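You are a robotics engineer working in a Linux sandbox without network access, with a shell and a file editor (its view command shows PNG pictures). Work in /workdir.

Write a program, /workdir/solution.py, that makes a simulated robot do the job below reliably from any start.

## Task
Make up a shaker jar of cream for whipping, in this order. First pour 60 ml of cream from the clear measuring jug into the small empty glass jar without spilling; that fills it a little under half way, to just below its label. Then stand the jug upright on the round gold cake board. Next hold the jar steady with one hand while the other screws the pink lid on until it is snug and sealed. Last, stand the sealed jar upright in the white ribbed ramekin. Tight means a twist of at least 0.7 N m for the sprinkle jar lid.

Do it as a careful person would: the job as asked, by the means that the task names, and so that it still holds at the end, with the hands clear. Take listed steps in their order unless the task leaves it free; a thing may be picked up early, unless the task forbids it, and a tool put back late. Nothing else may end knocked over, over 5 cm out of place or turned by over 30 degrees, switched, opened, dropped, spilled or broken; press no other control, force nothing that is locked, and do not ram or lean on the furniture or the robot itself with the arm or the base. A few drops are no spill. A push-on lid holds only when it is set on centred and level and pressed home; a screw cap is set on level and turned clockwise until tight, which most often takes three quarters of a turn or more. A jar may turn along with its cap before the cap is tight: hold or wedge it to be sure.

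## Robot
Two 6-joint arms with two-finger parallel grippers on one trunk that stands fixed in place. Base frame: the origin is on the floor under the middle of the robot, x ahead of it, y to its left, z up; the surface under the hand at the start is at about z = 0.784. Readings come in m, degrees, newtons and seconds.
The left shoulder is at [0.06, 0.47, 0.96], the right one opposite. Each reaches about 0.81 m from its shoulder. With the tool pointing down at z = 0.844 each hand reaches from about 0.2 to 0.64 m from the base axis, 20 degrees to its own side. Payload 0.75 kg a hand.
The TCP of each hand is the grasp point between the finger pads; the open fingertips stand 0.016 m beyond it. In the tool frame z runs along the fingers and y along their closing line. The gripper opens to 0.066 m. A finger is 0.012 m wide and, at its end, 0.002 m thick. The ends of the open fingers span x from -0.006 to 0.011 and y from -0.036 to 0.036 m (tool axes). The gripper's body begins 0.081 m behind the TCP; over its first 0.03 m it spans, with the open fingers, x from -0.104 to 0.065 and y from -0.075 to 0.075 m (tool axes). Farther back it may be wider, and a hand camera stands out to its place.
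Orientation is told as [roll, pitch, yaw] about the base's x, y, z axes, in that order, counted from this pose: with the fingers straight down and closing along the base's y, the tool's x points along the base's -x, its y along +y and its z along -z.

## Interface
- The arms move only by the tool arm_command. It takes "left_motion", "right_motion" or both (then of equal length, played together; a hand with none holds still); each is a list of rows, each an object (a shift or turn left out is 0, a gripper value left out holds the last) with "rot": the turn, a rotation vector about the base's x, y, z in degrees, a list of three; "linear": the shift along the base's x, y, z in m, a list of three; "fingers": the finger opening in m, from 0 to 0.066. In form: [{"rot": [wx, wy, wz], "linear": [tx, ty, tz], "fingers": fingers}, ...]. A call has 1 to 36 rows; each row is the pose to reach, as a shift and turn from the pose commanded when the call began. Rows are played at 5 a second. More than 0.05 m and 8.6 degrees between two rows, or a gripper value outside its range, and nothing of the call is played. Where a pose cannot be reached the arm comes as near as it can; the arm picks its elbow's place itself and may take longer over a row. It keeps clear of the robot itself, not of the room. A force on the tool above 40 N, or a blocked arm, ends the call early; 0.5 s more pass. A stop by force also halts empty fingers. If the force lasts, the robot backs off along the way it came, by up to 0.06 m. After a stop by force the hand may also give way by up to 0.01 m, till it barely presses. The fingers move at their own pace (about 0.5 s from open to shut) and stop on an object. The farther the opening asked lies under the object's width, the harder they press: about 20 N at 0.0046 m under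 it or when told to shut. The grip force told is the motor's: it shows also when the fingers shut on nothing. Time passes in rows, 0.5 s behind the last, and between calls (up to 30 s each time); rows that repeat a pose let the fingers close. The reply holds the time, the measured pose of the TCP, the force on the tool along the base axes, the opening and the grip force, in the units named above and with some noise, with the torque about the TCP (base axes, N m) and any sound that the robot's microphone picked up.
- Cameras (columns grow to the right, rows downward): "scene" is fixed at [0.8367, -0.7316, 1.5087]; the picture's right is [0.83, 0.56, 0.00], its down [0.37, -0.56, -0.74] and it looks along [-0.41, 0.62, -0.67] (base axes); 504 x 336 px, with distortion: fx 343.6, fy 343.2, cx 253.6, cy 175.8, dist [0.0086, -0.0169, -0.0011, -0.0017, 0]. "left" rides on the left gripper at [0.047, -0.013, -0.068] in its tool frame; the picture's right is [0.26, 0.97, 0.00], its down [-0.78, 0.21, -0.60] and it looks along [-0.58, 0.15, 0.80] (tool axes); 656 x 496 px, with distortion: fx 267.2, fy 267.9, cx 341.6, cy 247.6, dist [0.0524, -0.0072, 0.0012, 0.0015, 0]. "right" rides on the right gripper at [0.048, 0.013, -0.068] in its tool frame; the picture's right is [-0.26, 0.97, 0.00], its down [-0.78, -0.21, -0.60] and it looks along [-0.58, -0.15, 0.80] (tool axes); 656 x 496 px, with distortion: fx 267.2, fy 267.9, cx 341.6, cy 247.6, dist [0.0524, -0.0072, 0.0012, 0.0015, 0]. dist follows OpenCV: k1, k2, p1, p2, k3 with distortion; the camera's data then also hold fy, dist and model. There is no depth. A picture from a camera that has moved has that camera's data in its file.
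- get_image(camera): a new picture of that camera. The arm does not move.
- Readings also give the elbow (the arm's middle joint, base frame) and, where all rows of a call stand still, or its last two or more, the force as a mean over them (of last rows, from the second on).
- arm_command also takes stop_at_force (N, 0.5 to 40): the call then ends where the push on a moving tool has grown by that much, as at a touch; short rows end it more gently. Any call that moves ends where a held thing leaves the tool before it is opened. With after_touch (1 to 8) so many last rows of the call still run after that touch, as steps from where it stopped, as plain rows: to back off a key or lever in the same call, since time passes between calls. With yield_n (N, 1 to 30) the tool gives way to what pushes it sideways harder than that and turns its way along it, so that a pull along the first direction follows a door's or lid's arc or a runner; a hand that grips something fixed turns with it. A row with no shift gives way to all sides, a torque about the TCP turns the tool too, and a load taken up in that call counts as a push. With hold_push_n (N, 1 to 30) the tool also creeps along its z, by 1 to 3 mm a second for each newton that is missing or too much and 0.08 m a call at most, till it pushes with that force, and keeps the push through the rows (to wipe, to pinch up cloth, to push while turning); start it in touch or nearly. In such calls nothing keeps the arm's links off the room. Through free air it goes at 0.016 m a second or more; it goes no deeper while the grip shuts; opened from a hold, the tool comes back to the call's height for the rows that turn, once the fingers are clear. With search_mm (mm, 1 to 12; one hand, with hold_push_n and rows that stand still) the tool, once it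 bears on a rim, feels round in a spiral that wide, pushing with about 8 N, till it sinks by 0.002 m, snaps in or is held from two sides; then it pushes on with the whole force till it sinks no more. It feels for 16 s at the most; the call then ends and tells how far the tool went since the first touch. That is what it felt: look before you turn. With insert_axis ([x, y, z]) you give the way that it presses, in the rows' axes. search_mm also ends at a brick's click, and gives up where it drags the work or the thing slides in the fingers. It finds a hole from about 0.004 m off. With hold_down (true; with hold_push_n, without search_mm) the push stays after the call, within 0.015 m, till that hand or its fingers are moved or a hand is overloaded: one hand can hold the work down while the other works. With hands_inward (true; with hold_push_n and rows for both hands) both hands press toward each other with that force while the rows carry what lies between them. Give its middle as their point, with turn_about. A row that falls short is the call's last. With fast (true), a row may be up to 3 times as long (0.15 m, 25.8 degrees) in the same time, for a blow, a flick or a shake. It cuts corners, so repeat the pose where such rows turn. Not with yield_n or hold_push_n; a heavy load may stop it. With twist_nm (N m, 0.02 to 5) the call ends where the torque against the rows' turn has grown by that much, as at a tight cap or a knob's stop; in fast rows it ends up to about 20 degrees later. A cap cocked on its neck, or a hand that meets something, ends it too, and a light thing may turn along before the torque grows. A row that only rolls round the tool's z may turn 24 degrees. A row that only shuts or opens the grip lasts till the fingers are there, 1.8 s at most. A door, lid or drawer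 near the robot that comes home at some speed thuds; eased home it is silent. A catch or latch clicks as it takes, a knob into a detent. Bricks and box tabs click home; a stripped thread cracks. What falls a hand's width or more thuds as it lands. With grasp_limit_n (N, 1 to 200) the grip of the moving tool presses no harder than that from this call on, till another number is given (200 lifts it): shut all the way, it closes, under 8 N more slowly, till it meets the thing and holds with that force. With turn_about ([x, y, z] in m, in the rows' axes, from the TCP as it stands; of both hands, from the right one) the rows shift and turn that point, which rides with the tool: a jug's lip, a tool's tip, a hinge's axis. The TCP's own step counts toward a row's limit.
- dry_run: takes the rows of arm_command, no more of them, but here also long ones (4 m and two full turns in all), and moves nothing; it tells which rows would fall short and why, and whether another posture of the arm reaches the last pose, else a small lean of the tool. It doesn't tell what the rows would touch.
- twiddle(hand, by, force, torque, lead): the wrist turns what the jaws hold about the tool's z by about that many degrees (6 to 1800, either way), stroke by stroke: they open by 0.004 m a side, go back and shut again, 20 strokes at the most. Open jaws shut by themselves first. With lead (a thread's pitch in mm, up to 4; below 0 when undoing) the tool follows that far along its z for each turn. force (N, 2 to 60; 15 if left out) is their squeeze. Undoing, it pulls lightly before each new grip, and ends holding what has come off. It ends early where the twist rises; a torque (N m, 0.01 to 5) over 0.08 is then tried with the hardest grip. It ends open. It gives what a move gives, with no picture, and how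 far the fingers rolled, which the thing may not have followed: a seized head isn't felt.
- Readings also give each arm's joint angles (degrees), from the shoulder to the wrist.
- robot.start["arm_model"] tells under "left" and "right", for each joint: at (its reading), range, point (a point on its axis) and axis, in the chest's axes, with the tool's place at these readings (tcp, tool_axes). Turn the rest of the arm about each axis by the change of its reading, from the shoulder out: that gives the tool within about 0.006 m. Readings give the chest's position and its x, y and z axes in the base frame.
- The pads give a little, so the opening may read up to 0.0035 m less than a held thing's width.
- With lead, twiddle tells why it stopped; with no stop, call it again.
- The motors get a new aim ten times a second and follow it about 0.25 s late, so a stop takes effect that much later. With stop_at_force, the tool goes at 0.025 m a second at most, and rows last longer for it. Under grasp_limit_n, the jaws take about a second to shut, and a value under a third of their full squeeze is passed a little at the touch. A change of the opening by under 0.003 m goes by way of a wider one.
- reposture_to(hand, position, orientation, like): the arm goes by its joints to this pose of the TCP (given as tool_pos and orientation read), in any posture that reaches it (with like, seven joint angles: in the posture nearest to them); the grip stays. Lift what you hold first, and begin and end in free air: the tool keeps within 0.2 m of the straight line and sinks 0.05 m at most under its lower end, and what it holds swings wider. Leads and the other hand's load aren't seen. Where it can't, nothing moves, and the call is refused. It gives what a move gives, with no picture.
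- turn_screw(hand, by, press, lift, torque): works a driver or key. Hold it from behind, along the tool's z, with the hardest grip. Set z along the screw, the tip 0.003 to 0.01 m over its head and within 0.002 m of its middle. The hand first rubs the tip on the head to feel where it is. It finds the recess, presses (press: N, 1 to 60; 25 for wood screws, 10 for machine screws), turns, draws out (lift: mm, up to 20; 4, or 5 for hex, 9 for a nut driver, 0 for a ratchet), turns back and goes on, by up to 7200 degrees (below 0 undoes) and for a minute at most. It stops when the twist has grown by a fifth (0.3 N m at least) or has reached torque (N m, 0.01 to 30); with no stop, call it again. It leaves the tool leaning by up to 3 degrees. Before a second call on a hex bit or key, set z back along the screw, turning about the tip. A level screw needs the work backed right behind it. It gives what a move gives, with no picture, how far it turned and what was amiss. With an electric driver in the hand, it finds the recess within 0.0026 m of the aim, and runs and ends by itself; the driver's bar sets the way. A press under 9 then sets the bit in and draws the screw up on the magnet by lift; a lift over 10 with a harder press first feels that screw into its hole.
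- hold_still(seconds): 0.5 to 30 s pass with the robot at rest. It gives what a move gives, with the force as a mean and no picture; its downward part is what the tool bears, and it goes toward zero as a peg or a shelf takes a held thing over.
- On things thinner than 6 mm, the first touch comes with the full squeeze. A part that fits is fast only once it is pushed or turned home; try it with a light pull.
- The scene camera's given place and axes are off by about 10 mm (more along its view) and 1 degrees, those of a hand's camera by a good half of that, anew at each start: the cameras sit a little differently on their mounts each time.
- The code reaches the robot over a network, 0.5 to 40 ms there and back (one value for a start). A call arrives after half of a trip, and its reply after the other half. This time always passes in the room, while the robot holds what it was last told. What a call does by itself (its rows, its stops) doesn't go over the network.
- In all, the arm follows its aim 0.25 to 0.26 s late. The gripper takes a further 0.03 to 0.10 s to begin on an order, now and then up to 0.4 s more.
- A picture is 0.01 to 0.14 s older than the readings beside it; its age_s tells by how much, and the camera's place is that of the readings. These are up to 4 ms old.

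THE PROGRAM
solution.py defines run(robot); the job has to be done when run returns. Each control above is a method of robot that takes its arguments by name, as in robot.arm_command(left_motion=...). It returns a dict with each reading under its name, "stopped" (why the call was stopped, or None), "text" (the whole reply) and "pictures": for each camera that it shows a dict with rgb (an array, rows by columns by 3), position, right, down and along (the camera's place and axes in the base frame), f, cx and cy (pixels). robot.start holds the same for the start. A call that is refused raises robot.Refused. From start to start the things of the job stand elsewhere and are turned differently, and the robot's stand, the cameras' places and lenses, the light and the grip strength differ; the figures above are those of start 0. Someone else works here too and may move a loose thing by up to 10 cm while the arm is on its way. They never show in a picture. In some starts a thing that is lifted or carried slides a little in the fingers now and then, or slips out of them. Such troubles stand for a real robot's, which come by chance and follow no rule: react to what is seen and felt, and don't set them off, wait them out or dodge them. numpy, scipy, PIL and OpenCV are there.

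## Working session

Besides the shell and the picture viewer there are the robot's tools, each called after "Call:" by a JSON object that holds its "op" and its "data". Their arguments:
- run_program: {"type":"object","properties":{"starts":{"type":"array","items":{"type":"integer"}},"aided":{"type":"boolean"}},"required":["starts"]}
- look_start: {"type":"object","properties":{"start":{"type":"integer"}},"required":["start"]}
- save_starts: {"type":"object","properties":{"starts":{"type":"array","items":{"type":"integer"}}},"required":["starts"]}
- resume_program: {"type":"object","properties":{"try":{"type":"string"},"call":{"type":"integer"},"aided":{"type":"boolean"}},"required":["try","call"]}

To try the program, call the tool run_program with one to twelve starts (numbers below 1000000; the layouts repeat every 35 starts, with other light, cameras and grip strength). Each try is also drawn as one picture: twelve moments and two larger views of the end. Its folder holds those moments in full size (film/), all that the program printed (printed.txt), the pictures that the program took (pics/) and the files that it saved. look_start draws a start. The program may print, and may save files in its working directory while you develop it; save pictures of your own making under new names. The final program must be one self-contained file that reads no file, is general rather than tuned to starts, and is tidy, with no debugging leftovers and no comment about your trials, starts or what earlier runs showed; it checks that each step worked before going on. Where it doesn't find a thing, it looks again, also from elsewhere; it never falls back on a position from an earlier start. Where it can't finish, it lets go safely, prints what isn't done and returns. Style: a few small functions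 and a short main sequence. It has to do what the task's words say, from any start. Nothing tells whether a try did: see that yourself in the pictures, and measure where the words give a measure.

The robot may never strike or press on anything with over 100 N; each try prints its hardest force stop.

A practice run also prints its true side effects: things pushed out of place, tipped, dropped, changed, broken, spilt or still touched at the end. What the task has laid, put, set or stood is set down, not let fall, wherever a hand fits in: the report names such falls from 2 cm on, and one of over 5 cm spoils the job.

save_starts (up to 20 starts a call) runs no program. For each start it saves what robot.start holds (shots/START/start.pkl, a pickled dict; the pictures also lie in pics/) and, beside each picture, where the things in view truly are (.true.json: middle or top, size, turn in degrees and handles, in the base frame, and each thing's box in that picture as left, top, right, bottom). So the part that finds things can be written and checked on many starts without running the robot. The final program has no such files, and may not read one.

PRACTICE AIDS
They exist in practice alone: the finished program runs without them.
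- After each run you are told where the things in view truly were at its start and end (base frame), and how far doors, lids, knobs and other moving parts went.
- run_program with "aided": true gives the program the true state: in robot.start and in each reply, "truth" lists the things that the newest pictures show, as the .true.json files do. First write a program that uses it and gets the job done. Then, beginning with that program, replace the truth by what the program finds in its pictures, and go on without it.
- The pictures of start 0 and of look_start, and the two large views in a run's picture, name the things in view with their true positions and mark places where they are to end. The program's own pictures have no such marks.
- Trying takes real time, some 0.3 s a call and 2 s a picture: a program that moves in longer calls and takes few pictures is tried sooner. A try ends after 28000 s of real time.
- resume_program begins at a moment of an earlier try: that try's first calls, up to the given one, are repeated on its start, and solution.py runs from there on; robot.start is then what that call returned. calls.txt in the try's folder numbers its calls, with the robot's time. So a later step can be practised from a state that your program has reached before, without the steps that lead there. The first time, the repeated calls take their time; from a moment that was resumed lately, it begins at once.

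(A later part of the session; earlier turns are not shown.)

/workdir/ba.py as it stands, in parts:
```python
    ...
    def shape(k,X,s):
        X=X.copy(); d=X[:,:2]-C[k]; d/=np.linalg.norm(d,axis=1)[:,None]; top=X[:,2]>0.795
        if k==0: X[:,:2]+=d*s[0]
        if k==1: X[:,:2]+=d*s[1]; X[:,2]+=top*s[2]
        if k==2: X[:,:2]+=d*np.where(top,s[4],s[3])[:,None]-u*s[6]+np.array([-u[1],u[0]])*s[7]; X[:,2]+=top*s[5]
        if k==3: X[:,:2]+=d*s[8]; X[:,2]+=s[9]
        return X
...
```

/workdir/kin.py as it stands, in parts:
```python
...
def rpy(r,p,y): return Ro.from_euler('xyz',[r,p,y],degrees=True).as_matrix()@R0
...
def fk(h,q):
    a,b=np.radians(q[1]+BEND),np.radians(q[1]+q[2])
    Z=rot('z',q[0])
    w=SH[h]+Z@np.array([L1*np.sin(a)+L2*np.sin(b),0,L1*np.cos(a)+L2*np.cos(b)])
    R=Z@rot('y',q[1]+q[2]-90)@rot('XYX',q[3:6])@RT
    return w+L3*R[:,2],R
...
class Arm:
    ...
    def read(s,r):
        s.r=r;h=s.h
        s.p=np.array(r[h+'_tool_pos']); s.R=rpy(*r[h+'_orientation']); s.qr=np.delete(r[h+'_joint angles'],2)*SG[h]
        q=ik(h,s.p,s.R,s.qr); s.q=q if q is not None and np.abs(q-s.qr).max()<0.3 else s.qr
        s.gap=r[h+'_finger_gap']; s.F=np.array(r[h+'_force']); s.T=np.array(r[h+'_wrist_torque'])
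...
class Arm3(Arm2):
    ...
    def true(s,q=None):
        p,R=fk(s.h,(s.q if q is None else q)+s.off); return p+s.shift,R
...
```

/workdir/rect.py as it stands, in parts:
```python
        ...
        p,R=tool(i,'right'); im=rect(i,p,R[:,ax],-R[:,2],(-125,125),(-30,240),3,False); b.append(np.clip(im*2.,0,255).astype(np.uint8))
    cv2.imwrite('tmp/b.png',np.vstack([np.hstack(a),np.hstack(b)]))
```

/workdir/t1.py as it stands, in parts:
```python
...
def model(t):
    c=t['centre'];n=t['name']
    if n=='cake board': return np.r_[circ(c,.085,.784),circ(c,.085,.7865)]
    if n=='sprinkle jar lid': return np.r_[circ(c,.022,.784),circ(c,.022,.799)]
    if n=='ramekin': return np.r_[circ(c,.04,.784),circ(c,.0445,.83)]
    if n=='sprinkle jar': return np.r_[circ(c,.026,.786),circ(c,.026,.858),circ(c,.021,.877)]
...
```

```bash
cd /workdir && cat runs/013*/o.txt
```

```text
start 84.0 [0. 0. 0.] [0. 0. 0.] -170.6 gap 0.0419 [  8.5 -12.2   2.7] 0.02 -0.05 jar [0.337, 0.072, 0.83] -134.0 0 lid [0.337, 0.072, 0.876] -0.0 []
turn 0 85.5 [ 0.3 -0.4 -0.4] [ 0.5 -0.3 -0.3] -170.6 gap 0.0419 [  9.2 -11.3  13.4] 0.03 0.0 jar [0.337, 0.072, 0.83] -134.0 0 lid [0.337, 0.072, 0.875] -0.0 []
turn 110 88.5 [-0.2  0.  -1.7] [ 1.3 -0.4 -0.2] -60.9 gap 0.0419 [-7.4 10.7 12.4] 0.15 0.04 jar [0.338, 0.072, 0.83] -134.0 0 lid [0.338, 0.072, 0.874] -109.0 []
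grip 0.056 89.6 [-0.2  0.3 -9.5] [ 1.4 -0.3  0. ] -60.4 gap 0.0558 [-2.4  2.8  5.2] 0.04 -0.01 jar [0.338, 0.072, 0.83] -134.0 0 lid [0.338, 0.071, 0.875] -109.0 []
turn -110 91.3 [ -0.3   2.2 -11.9] [ 1.4 -0.1  0.2] -169.9 gap 0.0558 [-9.8 12.9  0.2] -0.04 -0.09 jar [0.338, 0.072, 0.831] -134.0 0 lid [0.338, 0.072, 0.875] -109.0 []
grip 0 92.4 [ -0.3   2.  -11.9] [ 1.4 -0.1  0.2] -170.6 gap 0.0423 [-6.6  9.7  2.5] -0.06 0.04 jar [0.338, 0.072, 0.831] -134.0 0 lid [0.338, 0.072, 0.875] -109.0 []
turn 110 95.9 [  1.7  -2.4 -13.8] [ 0.3  0.2 -0.2] -62.3 gap 0.0423 [ 6.2 -7.6  3. ] -0.14 0.04 jar [0.336, 0.069, 0.83] -142.0 0 lid [0.336, 0.069, 0.873] -208.0 ['stopped in row 11 (left hand): the torque grew by the amount asked; the commanded pose is now the measured one']
grip 0.056 97.0 [  1.6  -2.5 -13.9] [ 0.3  0.3 -0.1] -63.1 gap 0.0563 [ 4.5 -7.6  1.7] -0.08 -0.03 jar [0.336, 0.069, 0.83] -142.0 0 lid [0.336, 0.069, 0.873] -208.0 []
turn -110 98.7 [ 0.5 -2.  -7.9] [1.2 0.  0. ] -173.2 gap 0.0563 [-12.7  17.2  -1.6] -0.01 -0.12 jar [0.337, 0.068, 0.83] -142.0 0 lid [0.337, 0.069, 0.873] -209.0 []
grip 0 100.3 [ 0.3 -2.7 -7.8] [ 1.5 -0.2  0.1] -173.2 gap 0.0426 [-8.3 10.7  1.2] -0.18 -0.06 jar [0.337, 0.068, 0.83] -142.0 0 lid [0.337, 0.069, 0.873] -209.0 []
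turn 90 103.5 [ 3.1 -4.3 -8.9] [ 3.8 -1.2 -0.1] -128.4 gap 0.0426 [ 5.4 -7.4  4.9] -0.12 -0.06 jar [0.339, 0.067, 0.83] -142.0 1 lid [0.34, 0.066, 0.873] -253.0 ['stopped in row 10 (left hand): the torque grew by the amount asked; the commanded pose is now the measured one']
turn 4 104.4 [ 3.5 -4.5 -8.8] [ 4.2 -1.4 -0.1] -126.9 gap 0.0426 [ 3.5 -6.  10. ] 0.43 -0.37 jar [0.34, 0.067, 0.83] -142.0 1 lid [0.34, 0.066, 0.873] -254.0 []
turn 4 105.3 [ 3.6 -4.6 -9.2] [ 4.3 -1.7  0. ] -122.8 gap 0.0426 [  6.2 -11.2  14.7] 0.52 -0.45 jar [0.34, 0.066, 0.83] -143.0 1 lid [0.34, 0.066, 0.873] -257.0 []
turn 4 106.2 [ 3.6 -4.7 -9.1] [ 4.4 -1.6  0. ] -119.3 gap 0.0426 [ 2.1 -4.3  9.9] 0.6 -0.45 jar [0.34, 0.066, 0.83] -143.0 1 lid [0.34, 0.066, 0.873] -260.0 []
turn 4 107.2 [ 4.6 -6.2 -9.1] [ 6.1 -2.4 -0.4] -115.3 gap 0.0426 [ 3.2 -5.5 10.6] 0.66 -0.35 jar [0.341, 0.065, 0.83] -145.0 0 lid [0.341, 0.065, 0.873] -262.0 []
turn 4 108.1 [ 5.1 -6.7 -9.6] [ 6.6 -2.6 -0.5] -111.6 gap 0.0426 [  4.9 -10.8  13.5] 0.7 -0.38 jar [0.342, 0.064, 0.83] -146.0 0 lid [0.342, 0.064, 0.873] -265.0 []
turn 4 109.0 [ 5.3 -6.8 -9.7] [ 6.6 -2.7 -0.6] -108.0 gap 0.0426 [ 3.5 -5.7 12.7] 0.76 -0.51 jar [0.342, 0.064, 0.83] -146.0 0 lid [0.342, 0.064, 0.873] -268.0 []
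turn 4 110.1 [  5.4  -6.9 -10. ] [ 6.8 -2.7 -0.6] -103.6 gap 0.0426 [ 3.1 -5.9 12.6] 0.74 -0.43 jar [0.342, 0.064, 0.83] -147.0 0 lid [0.342, 0.064, 0.873] -270.0 []
turn 4 111.0 [ 5.6 -7.  -9.9] [ 6.9 -2.7 -0.5] -99.7 gap 0.0426 [-1.6  1.1  7.2] 0.69 -0.52 jar [0.342, 0.064, 0.83] -147.0 0 lid [0.342, 0.063, 0.873] -270.0 []
turn 4 111.9 [  5.9  -6.9 -10.2] [ 6.9 -2.8 -0.6] -95.3 gap 0.0421 [ 1.3 -2.3 12.7] 0.62 -0.36 jar [0.342, 0.064, 0.83] -147.0 0 lid [0.342, 0.063, 0.873] -270.0 []
turn 4 112.9 [  6.1  -7.5 -10.4] [ 6.9 -3.  -0.6] -91.7 gap 0.042 [ 3.  -4.6 14.2] 0.66 -0.57 jar [0.342, 0.063, 0.83] -148.0 0 lid [0.342, 0.063, 0.873] -271.0 []
grip 0.06 114.0 [  6.2  -5.9 -13.7] [ 7.  -3.1 -0.6] -89.1 gap 0.0597 [ 2.7 -4.2 11.5] 0.15 -0.04 jar [0.342, 0.063, 0.83] -148.0 0 lid [0.342, 0.063, 0.873] -270.0 []
```

```bash
cd /workdir && mkdir -p src && cat > src/a_geometry.py <<'E'
"""Make up a shaker jar of cream: pour, park the jug, screw the lid on, stand the jar in the ramekin.

Lengths are in metres and angles in degrees. Poses are 4 x 4 matrices in the base frame.
"""
import itertools

import cv2
import numpy as np
from scipy.optimize import least_squares
from scipy.spatial.transform import Rotation

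TABLE = 0.784
UP = np.array([0.0, 0.0, 1.0])


class Trouble(Exception):
    """A step did not go as planned and has to be taken up afresh."""


# ---------------------------------------------------------------- geometry

def turn(axis, angle):
    """Rotation about the x, y or z axis; an array of angles gives a stack of poses."""
    a = np.radians(angle)
    i, j = {'x': (1, 2), 'y': (2, 0), 'z': (0, 1)}[axis]
    pose = np.tile(np.eye(4), np.shape(a) + (1, 1))
    pose[..., i, i] = pose[..., j, j] = np.cos(a)
    pose[..., j, i], pose[..., i, j] = np.sin(a), -np.sin(a)
    return pose


def shift(x=0.0, y=0.0, z=0.0):
    """Translation; arrays give a stack of poses."""
    xyz = np.stack(np.broadcast_arrays(x, y, z), -1)
    pose = np.tile(np.eye(4), xyz.shape[:-1] + (1, 1))
    pose[..., :3, 3] = xyz
    return pose


def nudge(rotation, offset):
    """Pose made of a rotation vector and a translation."""
    pose = shift(*offset)
    pose[:3, :3] = cv2.Rodrigues(np.radians(np.asarray(rotation, float)))[0]
    return pose


def on_table(xy, yaw=0.0, height=0.0):
    return shift(xy[0], xy[1], TABLE + height) @ turn('z', yaw)


def pointing(dip):
    """Tool attitude: fingers along +x and dipping below the level, the hand camera underneath."""
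    return turn('y', 90 + dip)


def place(pose):
    return pose[..., :3, 3]


def moved(pose, points):
    return points @ np.swapaxes(pose[..., :3, :3], -1, -2) + pose[..., None, :3, 3]


def length(vector):
    return np.linalg.norm(vector, axis=-1)


def bearing(vector):
    return np.degrees(np.arctan2(vector[..., 1], vector[..., 0]))


def wrap(angle):
    return (angle + 180) % 360 - 180


def rotation_between(a, b):
    """Rotation vector, in base axes, that turns pose a into pose b."""
    return Rotation.from_matrix(b[..., :3, :3] @ np.swapaxes(a[..., :3, :3], -1, -2)).as_rotvec(degrees=True)


def line(a, b, step=0.012, swing=3.0):
    """Poses on the straight way from a to b, without a."""
    rotation, offset = rotation_between(a, b), place(b) - place(a)
    count = int(max(length(offset) / step, length(rotation) / swing)) + 1
    part = np.arange(1, count + 1)[:, None] / count
    poses = shift(*(place(a) + part * offset).T)
    poses[:, :3, :3] = Rotation.from_rotvec(part * rotation, degrees=True).as_matrix() @ a[:3, :3]
    return poses


def route(*poses, **pace):
    return np.concatenate([line(a, b, **pace) for a, b in zip(poses, poses[1:])])


def circle(radius, height, count=60):
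    a = np.linspace(0, 2 * np.pi, count, endpoint=False)
    return np.c_[radius * np.cos(a), radius * np.sin(a), np.full(count, height)]


# ---------------------------------------------------------------- kinematics

SHOULDER = {'left': np.array([0.06, 0.47, 0.96]), 'right': np.array([0.06, -0.47, 0.96])}
JOINT_SIGNS = {'left': np.array([-1, 1, 1, -1, 1, -1]), 'right': np.ones(6)}
UPPER_ARM, FOREARM, HAND, ELBOW_BEND = 0.30585, 0.300, 0.1997, 11.227
JOINT_LOW = np.array([-120, -95, 5, -170, -101, -170])
JOINT_HIGH = np.array([120, 66, 160, 170, 120, 170])


def limbs(side, q):
    """Poses of the elbow, the wrist and the tool for joint angles q (one set or a stack)."""
    q = np.moveaxis(np.asarray(q, float), -1, 0)
    elbow = shift(*SHOULDER[side]) @ turn('z', q[0]) @ turn('y', q[1] + ELBOW_BEND) @ shift(z=UPPER_ARM)
    wrist = elbow @ turn('y', q[2] - ELBOW_BEND) @ shift(z=FOREARM)
    return elbow, wrist, wrist @ turn('z', q[3]) @ turn('y', q[4]) @ turn('z', q[5]) @ shift(z=HAND)


def forward(side, q):
    return limbs(side, q)[2]


def inverse(side, pose, bend):
    """Joint angles for tool poses, with the wrist bent the way of the sign bend; NaN if out of reach."""
    wrist = place(pose) - HAND * pose[..., :3, 2] - SHOULDER[side]
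    span = length(wrist)
    span = np.where((span > 0.05) & (span < UPPER_ARM + FOREARM - 0.003), span, np.nan)
    lean = np.arctan2(length(wrist[..., :2]), wrist[..., 2])
    upper = np.degrees(lean - np.arccos((UPPER_ARM**2 + span**2 - FOREARM**2) / (2 * UPPER_ARM * span)))
    fore = np.degrees(lean + np.arccos((FOREARM**2 + span**2 - UPPER_ARM**2) / (2 * FOREARM * span)))
    m = turn('y', -fore) @ turn('z', -bearing(wrist)) @ pose
    hand = np.degrees([np.arctan2(bend * m[..., 1, 2], bend * m[..., 0, 2]),
                       bend * np.arccos(np.clip(m[..., 2, 2], -1, 1)),
                       np.arctan2(bend * m[..., 2, 1], -bend * m[..., 2, 0])])
    return np.stack([bearing(wrist), upper - ELBOW_BEND, fore - upper + ELBOW_BEND, *hand], -1)


E
python - <<'E'
exec(open('/workdir/src/a_geometry.py').read())
import kin,time,pickle
q=np.array([20,10,100,-40,-50,70.]); print(forward('right',q),kin.fk('right',q),inverse('right',forward('right',q),-1))
print((turn('z',30)@pointing(12))[:3,:3]-kin.rpy(0,12-90,30))
t=time.time(); [forward('right',q) for i in range(100)]; print(time.time()-t)
s,log=pickle.load(open('runs/007_start41/log.pkl','rb'))
print({k:v for k,v in log[0][2].items() if k not in('truth','text')}); print({k:v for k,v in log[0][3]['pictures'][log[0][0]].items() if k!='rgb'}); print(s['arm_model']['right'], s.keys())
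E
cat runs/007_start41/solution.py
```

```text
[[-0.21477116 -0.77998831  0.58778533  0.54634636]
 [ 0.5374904   0.40810076  0.73794162 -0.18834055]
 [-0.81546148  0.47441755  0.33158796  1.20871115]
 [ 0.          0.          0.          1.        ]] (array([ 0.54634636, -0.18834055,  1.20871115]), array([[-0.21477116, -0.77998831,  0.58778533],
       [ 0.5374904 ,  0.40810076,  0.73794162],
       [-0.81546148,  0.47441755,  0.33158796]])) [ 20.  10. 100. -40. -50.  70.]
[[ 1.38777878e-16  5.55111512e-17  1.11022302e-16]
 [ 4.16333634e-17 -1.11022302e-16  0.00000000e+00]
 [-1.11022302e-16  0.00000000e+00  1.11022302e-16]]
0.007688760757446289
{'stopped': None, 'clock': 4.3, 'left_tool_pos': [0.2036, 0.1406, 1.1509], 'left_orientation': [-13.7, -5.1, -33.8], 'left_force': [1.7, -0.5, -6.5], 'left_mean force': [1.64, -0.78, -6.62], 'left_wrist_torque': [0.36, 0.07, 0.0], 'left_finger_gap': 0.066, 'left_grip_force': 0.0, 'left_joint angles': [61.0, -5.2, 0.0, 79.7, 9.9, 94.7, 28.3], 'left_elbow': [0.0751, 0.4419, 1.2641], 'right_tool_pos': [0.3677, -0.4699, 1.1694], 'right_orientation': [0.1, -18.4, 0.0], 'right_force': [11.6, 1.2, 9.2], 'right_mean force': [11.11, 1.61, 9.72], 'right_wrist_torque': [-0.06, 0.36, -0.1], 'right_finger_gap': 0.066, 'right_grip_force': 0.0, 'right_joint angles': [0.0, -18.7, 0.0, 90.1, 0.1, 90.2, -0.1], 'right_elbow': [0.0199, -0.4699, 1.2627], 'chest position': [-0.0001, 0.0, 0.9601], 'chest axes': [[1.0, 0.0, 0.0], [0.0, 1.0, 0.0], [0.0, 0.0, 1.0]], 'pictures': {}}
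{'position': array([0.162 , 0.1738, 1.2159]), 'right': array([ 0.3274,  0.9114, -0.2497]), 'down': array([ 0.7924, -0.1209,  0.5978]), 'along': array([ 0.5146, -0.3936, -0.7618]), 'f': 267.2, 'cx': 341.6, 'cy': 247.6, 'fy': 267.9, 'dist': array([ 0.0524, -0.0072,  0.0012,  0.0015,  0.    ]), 'model': 'radial', 'age_s': 0.024}
{'at': [60.12, 14.68, 0.0, 66.29, -0.01, 99.72, 60.03], 'range': [[-175.0, 175.0], [-104.0, 70.0], [0.0, 0.0], [2.0, 178.0], [-175.0, 175.0], [-105.0, 126.0], [-175.0, 175.0]], 'point': [[0.06, -0.47, -0.048], [0.06, -0.47, 0.0], [0.06, -0.47, 0.0], [0.1266, -0.3541, 0.2751], [0.225, -0.1829, 0.3065], [0.2742, -0.0972, 0.3222], [0.2735, -0.0983, 0.2175]], 'axis': [[0.0, 0.0, 1.0], [-0.8671, 0.4982, 0.0], [0.0, 0.0, 0.0], [-0.8671, 0.4982, 0.0], [0.492, 0.8563, 0.1571], [-0.8671, 0.4982, -0.0001], [-0.0058, -0.0104, -0.9999]], 'slides': [False, False, False, False, False, False, False], 'tcp': [0.2731, -0.0993, 0.1225], 'tool_axes': [[-1.0, -0.0007, 0.005], [-0.0008, 0.9999, -0.0104], [-0.005, -0.0104, -0.9999]]} dict_keys(['stopped', 'text', 'clock', 'left_tool_pos', 'left_orientation', 'left_force', 'left_wrist_torque', 'left_finger_gap', 'left_grip_force', 'left_joint angles', 'left_elbow', 'right_tool_pos', 'right_orientation', 'right_force', 'right_wrist_torque', 'right_finger_gap', 'right_grip_force', 'right_joint angles', 'right_elbow', 'chest position', 'chest axes', 'truth', 'pictures', 'arm_model'])
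import sys; sys.path.insert(0,'/workdir')
from kin import *
import dev, pickle, cv2
np.set_printoptions(suppress=True,linewidth=200,precision=2)
def run(robot):
    sys.stdout=open('o.txt','w',buffering=1); rng=np.random.default_rng(1); s=robot.start; log=[]
    th={t['name']:np.array(t['centre']) for t in s['truth']}
    P=np.array([th[n] for n in('cake board','sprinkle jar lid','sprinkle jar','measuring jug','ramekin')]); P[3,2]=0.81
    A={h:Arm2(robot,h) for h in('left','right')}
    def repo(h,q):
        p,R=fk(h,q); like=np.insert(q*SG[h],2,0)
        try: r=robot.reposture_to(hand=h,position=p.tolist(),orientation=Ro.from_matrix(R@R0).as_euler('xyz',degrees=True).tolist(),like=like.tolist())
        except robot.Refused as e: print('refused',e); return False
        A[h].read(r); A[h].cmd=q.copy(); print(r['clock'],h,q,A[h].q-q,r['stopped'],[l for l in r['text'].split('\n') if not l.startswith(('left_','right_','chest','clock')) and 'joints allow' not in l]); return True
    park={'left':np.array([0,-20,90,0,90,0.]),'right':np.array([0,-20,90,0,90,0.])}
    for h,o in (('left','right'),('right','left')):
        repo(o,park[o])
        pc=s['pictures'][h]; Rt=rpy(*s[h+'_orientation']); Rc=Rt.T@dev.camR(pc); tc=Rt.T@(pc['position']-s[h+'_tool_pos'])
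        free=np.ones((496,656),np.uint8)
        pts=[[(0,300),(240,190),(280,230),(230,496),(0,496)],[(420,140),(656,140),(656,496),(570,496),(420,210)]]
        if h=='left': pts=[[(683-x if 0<x<656 else 656-x,y) for x,y in p] for p in pts]
        cv2.fillPoly(free,[np.array(p) for p in pts],0)
        Q=[]
        while len(Q)<45:
            q=rng.uniform([10,-25,35,-90,25,-170],[70,40,130,90,115,170]); q[0]*=SG[h][0]
            p,R=fk(h,q)
            if not(1.06<p[2]<1.22) or p[0]<0.2 or R[2,2]>-0.1: continue
            C=R@Rc;t=p+R@tc
            if ((P-t)@C[:,2]).min()<0.05: continue
            uv=dev.proj(pc,P,C,t); ok=[(30<u<626 and 30<v<466 and free[int(v),int(u)]>0) for u,v in uv]
            if ok[0] and ok[1] and ok[3]: Q.append(q)
        cur=A[h].q
        while Q:
            q=Q.pop(int(np.argmin([np.abs((x-cur)*[1,1,1,.5,.5,.3]).sum() for x in Q]))); cur=q
            if not repo(h,q): continue
            r=robot.hold_still(seconds=0.5); g=robot.get_image(camera=h); log.append((h,q,r,g))
    pickle.dump((s,log),open('log.pkl','wb'))
```

```bash
cd /workdir && cat > src/b_view.py <<'E'
# ---------------------------------------------------------------- pictures

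class View:
    """A picture with the pose of its camera.

    Its colours are told relative to the table, as brightness, red minus green and green minus blue.
    """

    def __init__(self, picture, arm=None):
        self.lens = [picture[key] for key in ('f', 'fy', 'cx', 'cy')] + list(picture['dist'][:4])
        u, _, v = np.linalg.svd(np.array([picture['right'], picture['down'], picture['along']]).T)
        self.told = shift(*picture['position'])
        self.told[:3, :3] = u @ v
        self.arm, self.q = arm, arm.q if arm else None
        self.pose = arm.model.camera(self.q, self.told) if arm else self.told
        rgb = cv2.GaussianBlur(picture['rgb'].astype(np.float32), (0, 0), 0.7)
        red, green, blue = cv2.split(rgb / self.table_colour(rgb))
        self.colour = np.dstack([(red + green + blue) / 3, red - green, green - blue])
        dark = (self.colour[..., 0] < 0.38) & (np.abs(self.colour[..., 1:]).max(2) < 0.07)
        dark = cv2.morphologyEx(dark.astype(np.float32), cv2.MORPH_OPEN, np.ones((3, 3)))
        self.hidden = cv2.dilate(dark, np.ones((5, 5)))

    def table_colour(self, rgb):
        x, y = np.meshgrid(np.arange(0.22, 0.72, 0.01), np.arange(-0.45, 0.3, 0.01))
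        seen = sample(rgb, self.project(np.dstack([x, y, 0 * x + TABLE])))
        seen = seen[np.isfinite(seen).all(-1)]
        if len(seen) < 50:
            seen = rgb[::8, ::8].reshape(-1, 3)
        light = seen.mean(1) + 1
        table = light > 0.72 * np.percentile(light, 85)
        return (np.median(seen[table] / light[table, None], 0) * np.median(light[table]) + 1).astype(np.float32)

    def project(self, points, pose=None):
        return project(self.lens, self.pose if pose is None else pose, points)


def project(lens, pose, points):
    fx, fy, cx, cy, k1, k2, p1, p2 = lens
    seen = (points - pose[..., None, :3, 3]) @ pose[..., :3, :3]
    depth = np.maximum(seen[..., 2], 0.4 * length(seen[..., :2]) + 1e-6)
    x, y = seen[..., 0] / depth, seen[..., 1] / depth
    r = x * x + y * y
    gain = 1 + k1 * r + k2 * r * r
    return np.stack([fx * (x * gain + 2 * p1 * x * y + p2 * (r + 2 * x * x)) + cx,
                     fy * (y * gain + p1 * (r + 2 * y * y) + 2 * p2 * x * y) + cy], -1)


def sample(image, pixels):
    """Values of an image at a table of pixel positions; NaN outside it."""
    return cv2.remap(image, pixels.astype(np.float32), None, cv2.INTER_LINEAR,
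                     borderMode=cv2.BORDER_CONSTANT, borderValue=(np.nan,) * 4)


E
cat > build.py <<'E'
import glob,sys
src=''.join(open(f).read() for f in sorted(glob.glob('/workdir/src/*.py'))).rstrip()+'\n'
open('/workdir/main.py','w').write(src)
if __name__=='__main__':
    open('/workdir/solution.py','w').write(src+''.join('\n\n'+open(f).read() for f in sys.argv[1:]))
E
cat > d.py <<'E'
import sys; sys.path.insert(0,'/workdir')
import build
from main import *
import main, pickle, json, time, glob
np.set_printoptions(suppress=True,linewidth=220,precision=3)
NAMES={'measuring jug':'jug','sprinkle jar':'jar','sprinkle jar lid':'lid','cake board':'board','ramekin':'ramekin','candle cup':'cup'}
def tr(things):
    o={}
    for t in things:
        if t['name'] in NAMES:
            c=np.array(t['centre'][:2])
            if t['name']=='measuring jug': y=np.radians(t['yaw']); c=c-.0147*np.array([np.cos(y),np.sin(y)]); o['yaw']=t['yaw']
            o[NAMES[t['name']]]=c
    return o
def truth(s): return tr([t for c in ('left','right','scene') for t in json.load(open(f'/workdir/shots/{s}/pics/000_{c}.true.json'))['things']])
def start(s): return pickle.load(open(f'/workdir/shots/{s}/start.pkl','rb'))
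def false(F,k=3):
    F=np.nan_to_num(F); L,a,b=F[...,0],F[...,1]*k,F[...,2]*k; g=L-(a-b)/3
    return np.clip(np.dstack([g-b,g,g+a])*170,0,255).astype(np.uint8)
def tile(ims,cols,out='/workdir/tmp/a.png',sc=1):
    H=max(i.shape[0] for i in ims);W=max(i.shape[1] for i in ims); M=np.zeros((-(-len(ims)//cols)*H,cols*W,3),np.uint8)
    for k,i in enumerate(ims): r,c=divmod(k,cols); M[r*H:r*H+i.shape[0],c*W:c*W+i.shape[1]]=i
    cv2.imwrite(out,M if sc==1 else cv2.resize(M,None,fx=sc,fy=sc,interpolation=cv2.INTER_AREA if sc<1 else cv2.INTER_CUBIC))
E
python - <<'E'
from d import *
ims=[]
for s in range(40):
    v=View(start(s)['pictures']['scene'])
    y,x=np.meshgrid(np.arange(-.55,.55,.003),np.arange(.1,.9,.003))
    im=false(sample(v.colour,v.project(np.dstack([x,y,0*x+TABLE+.015])))); cv2.putText(im,str(s),(2,14),0,.5,(0,255,255)); ims.append(im)
tile(ims[:20],5); tile(ims[20:],5,'tmp/b.png')
E
```

```text
(no output)
```

View /workdir/tmp/a.png

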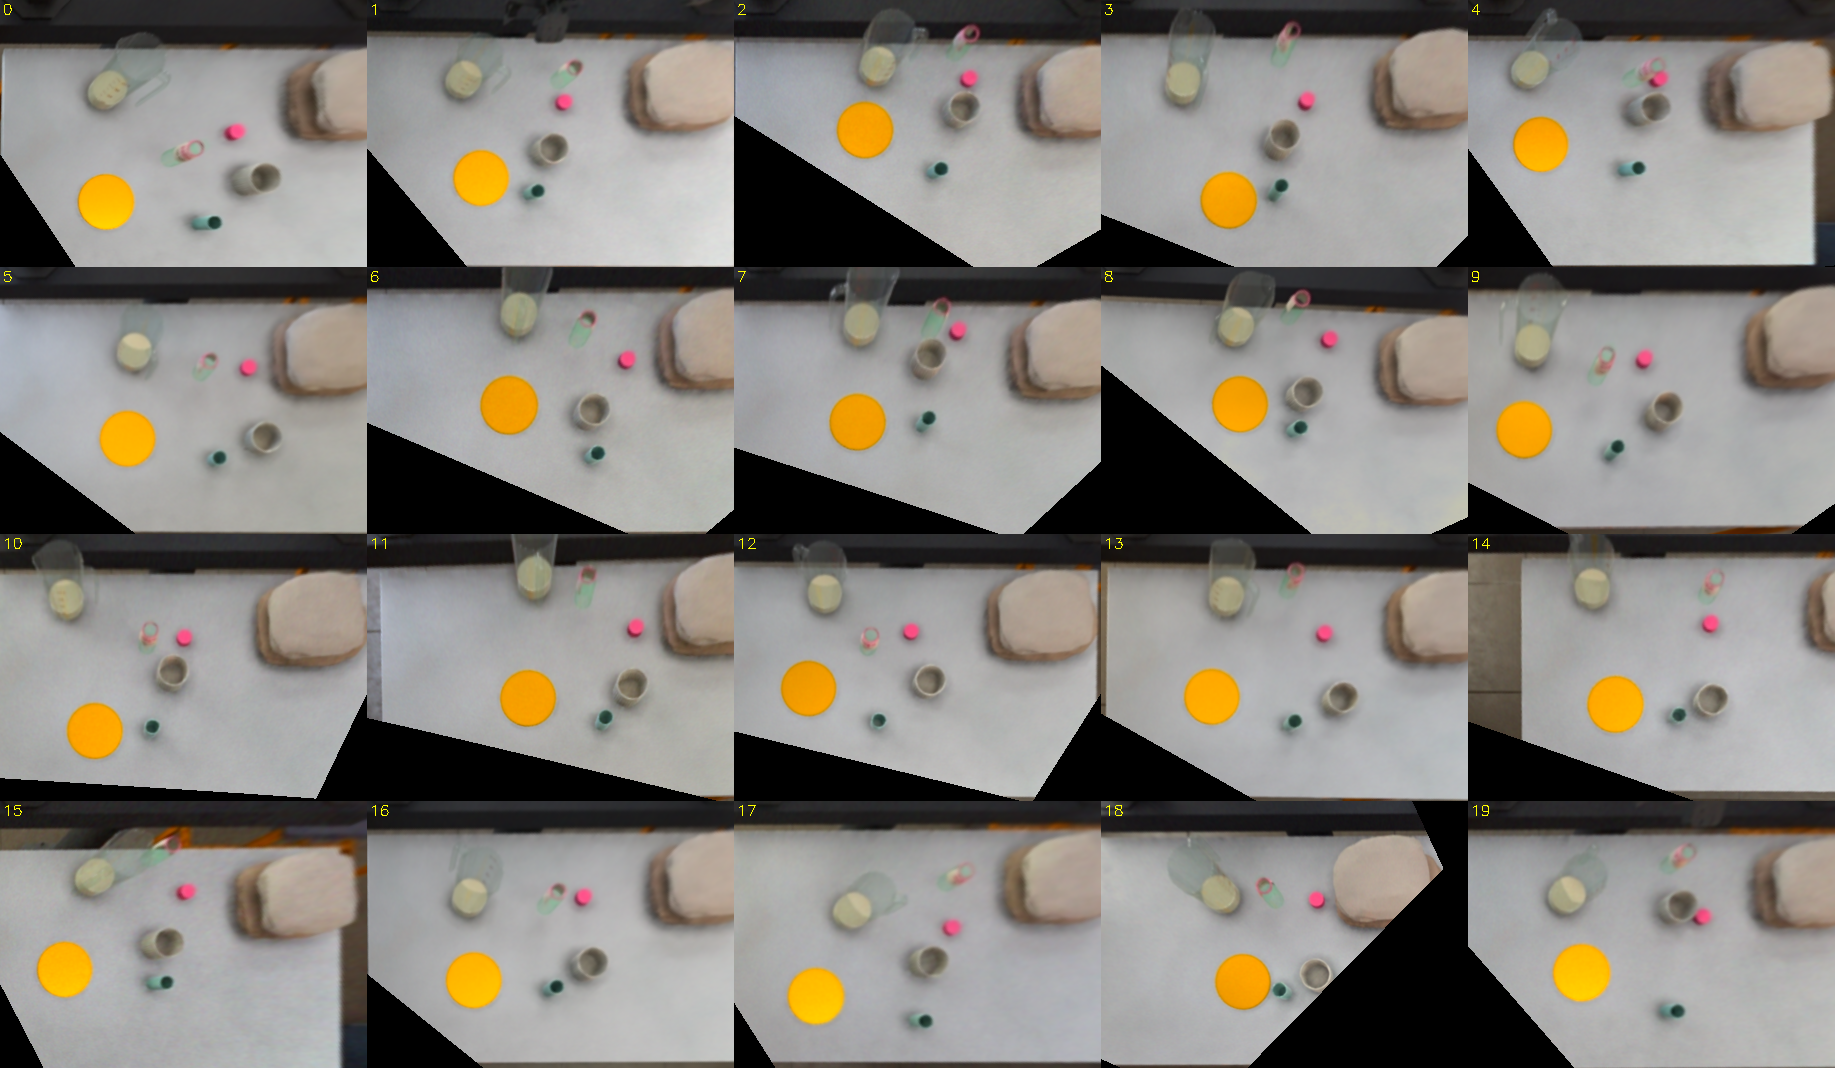

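View /workdir/tmp/b.png

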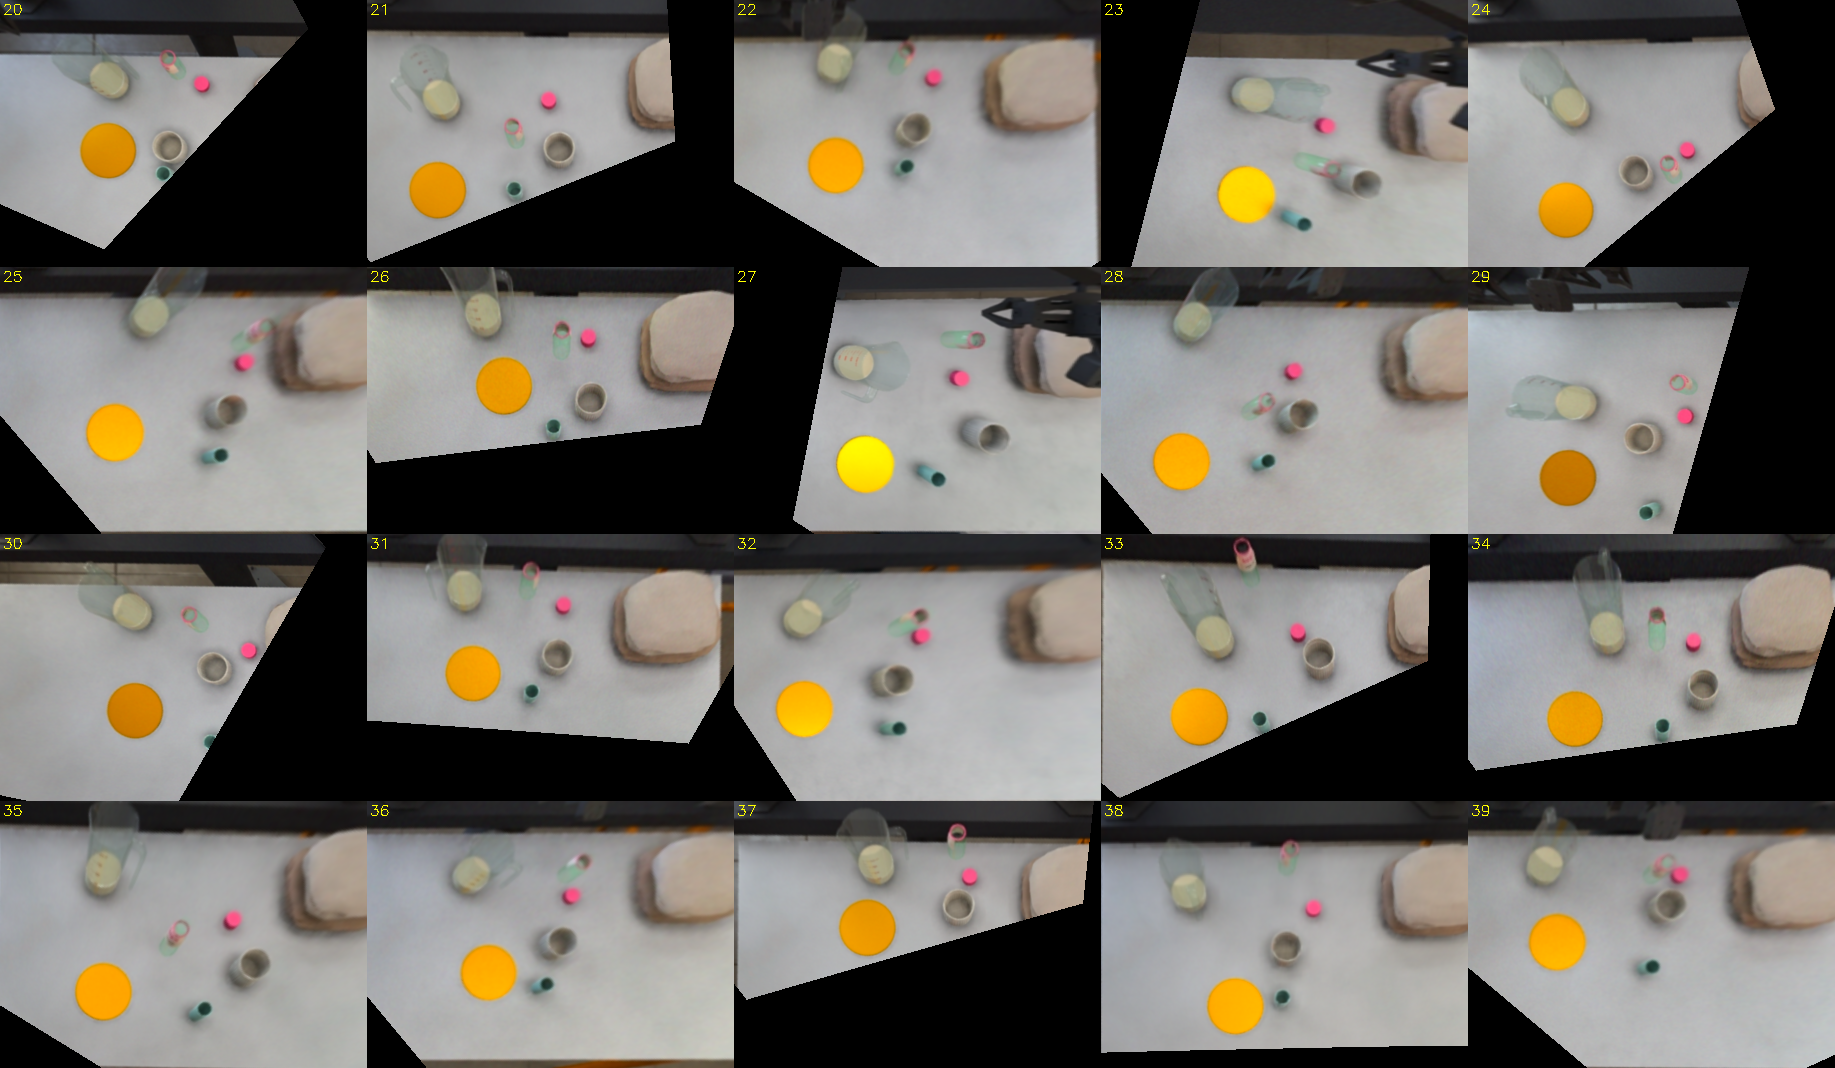

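```bash
cd /workdir && cat > src/c_find.py <<'E'
def ramp(value, low, high):
    return np.clip((value - low) / (high - low), 0, 1)


def gold(light, red, yellow):
    return np.minimum(ramp(yellow, 0.12, 0.2), ramp(red, 0.02, 0.06))


def pink(light, red, yellow):
    return np.minimum(ramp(red, 0.03, 0.16), ramp(-yellow, -0.03, 0.01))


def creamy(light, red, yellow):
    return np.minimum(ramp(yellow - np.maximum(red, 0), 0.015, 0.05), ramp(-red, -0.08, -0.05)) * ramp(light, 0.5, 0.7)


def chalky(light, red, yellow):
    return np.where((np.abs(red) > 0.06) | (yellow > 0.1), 0.5, ramp(light, 0.62, 1.02))


class Kind:
    """What a round thing looks like.

    It shows its tint in the band of radii mark, at the given height, and not in the bands blank.
    Its outline is that of the circles (radius, height), and the colours weighted by edge fall by step across it.
    """

    def __init__(self, tint, height, mark, blank, match, circles, edge, step, size, thin=False):
        self.tint, self.height, self.mark, self.blank, self.match = tint, height, mark, blank, match
        self.points = np.concatenate([circle(*c) for c in circles])
        self.edge, self.step, self.thin = np.float32(edge), step, thin
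        self.radius, self.top = size


KINDS = {
    'board': Kind(gold, 0.002, (0.06, 0.08), [(0.089, 0.098)], 0.55,
                  [(0.0842, 0.002)], (0, 0, 1), 0.06, (0.085, 0.003)),
    'lid': Kind(pink, 0.008, (0, 0.019), [(0.027, 0.034)], 0.6,
                [(0.0218, 0), (0.0216, 0.0135)], (0, 1, 0), 0.04, (0.022, 0.015)),
    'jug': Kind(creamy, 0.016, (0, 0.046), [(0.058, 0.068)], 0.5,
                [(0.0485, 0.003), (0.0503, 0.030)], (0.1, 0, 1), 0.015, (0.061, 0.146)),
    'jar': Kind(pink, 0.0755, (0.0188, 0.022), [(0.008, 0.014), (0.027, 0.031)], 0.33,
                [(0.0204, 0.0755)], (0, 1, 0), 0.03, (0.026, 0.094), thin=True),
    'ramekin': Kind(chalky, 0.046, (0.038, 0.043), [(0.018, 0.034)], 0.4,
                    [(0.0405, 0.046)], (1, 0, 0), 0.03, (0.045, 0.046), thin=True),
}


def from_above(views, height, centre, span, step):
    """A grid of places round centre, and each view's colours at them at that height."""
    ticks = np.arange(-round(span / step), round(span / step) + 1) * step
    grid = np.dstack(np.meshgrid(centre[0] + ticks, centre[1] + ticks, [TABLE + height]))
    layers = []
    for view in views:
        pixels = view.project(grid)
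        layers.append(np.where(sample(view.hidden, pixels)[..., None] == 0, sample(view.colour, pixels), np.nan))
    return grid[..., :2], np.array(layers)


def search(views, name, near=(0.48, -0.05), span=0.45, lift=0.0):
    """The place on the table, within span of near, that looks most like the thing; None if none does."""
    kind = KINDS[name]
    step, rim = min(0.003, (kind.mark[1] - kind.mark[0]) / 2), kind.blank[-1][1] + 0.01
    grid, layers = from_above(views, kind.height + lift, near, span + rim, step)
    tint = kind.tint(*np.moveaxis(layers, -1, 0))
    total, seen = np.nansum(tint, 0).astype(np.float32), np.isfinite(tint).sum(0).astype(np.float32)
    ticks = np.arange(-int(rim / step), int(rim / step) + 1) * step
    radius = np.hypot(*np.meshgrid(ticks, ticks))

    def band_mean(band):
        kernel = ((radius >= band[0]) & (radius <= band[1])).astype(np.float32)
        kernel /= kernel.sum()
        return cv2.filter2D(total, -1, kernel) / np.maximum(cv2.filter2D(seen, -1, kernel), 0.55 + 0.15 * len(views))

    match = band_mean(kind.mark) - np.max([band_mean(band) for band in kind.blank], 0)
    match[np.abs(grid - near).max(-1) > span] = 0
    best = np.unravel_index(match.argmax(), match.shape)
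    search.last = match, grid
    return grid[best] if match[best] > kind.match else None


def outline(view, kind, pose, reach):
    """Points of the thing's outline, where the picture shows each within reach pixels, and the normals there."""
    pixels = view.project(moved(pose, kind.points))
    order = cv2.convexHull(pixels.astype(np.float32), returnPoints=False)[:, 0]
    pixels = pixels[order]
    normals = (np.roll(pixels, -1, 0) - np.roll(pixels, 1, 0))[:, ::-1] * (1, -1)
    normals *= np.sign(np.sum((pixels - pixels.mean(0)) * normals)) / (length(normals)[:, None] + 1e-9)
    width = 0.0045 * view.lens[0] / length(place(pose) + kind.height * UP - place(view.pose)) if kind.thin else 0
    apart = max(4, int(4 * width))
    offsets = np.arange(-4 * reach - apart, 4 * reach + apart + 1) / 4
    profile = sample(view.colour, pixels[:, None] + normals[:, None] * offsets[:, None]) @ kind.edge
    inside, middle, outside = profile[:, :-2 * apart], profile[:, apart:-apart], profile[:, 2 * apart:]
    strength = np.nan_to_num(middle - (inside + outside) / 2 if kind.thin else inside - outside, nan=-1)
    strength = cv2.blur(strength, (apart // 2 * 2 - 1, 1))
    found = pixels + normals * offsets[apart + strength.argmax(1), None]
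    good = (strength.max(1) > kind.step) & (sample(view.hidden, found[None])[0] == 0)
    return kind.points[order][good], found[good], normals[good]


E
python - <<'E'
from d import *
for n in ('board','lid','jug','jar','ramekin'):
    o=[]
    for s in range(40):
        v=View(start(s)['pictures']['scene']); t=truth(s); search([v],n); m,g=search.last; near=length(g-t[n])<0.05
        o.append((m[near].max(),m[length(g-t[n])>0.12].max()))
    o=np.array(o); print(n,np.sort(o[:,0])[:8],np.argsort(o[:,0])[:4],np.sort(o[:,1])[-8:],(o[:,0]>o[:,1]).sum())
E
```

```text
board [0.689 0.959 0.993 0.996 0.997 0.998 0.999 1.   ] [27  6 23 25] [0.041 0.042 0.043 0.044 0.046 0.047 0.048 0.075] 40
lid [0.672 0.692 0.706 0.711 0.713 0.721 0.733 0.742] [25  0 39 15] [0.33  0.351 0.354 0.355 0.369 0.388 0.401 0.536] 40
jug [0.688 0.777 0.781 0.831 0.833 0.842 0.844 0.847] [27 26 15 11] [0.298 0.362 0.364 0.37  0.375 0.402 0.449 0.629] 40
jar [0.08  0.089 0.109 0.112 0.113 0.126 0.15  0.158] [ 3  4 25 36] [0.036 0.036 0.036 0.036 0.037 0.04  0.041 0.05 ] 40
ramekin [0.391 0.396 0.397 0.441 0.455 0.458 0.463 0.468] [ 7 39 19  2] [0.373 0.377 0.378 0.382 0.39  0.406 0.428 0.454] 40
```

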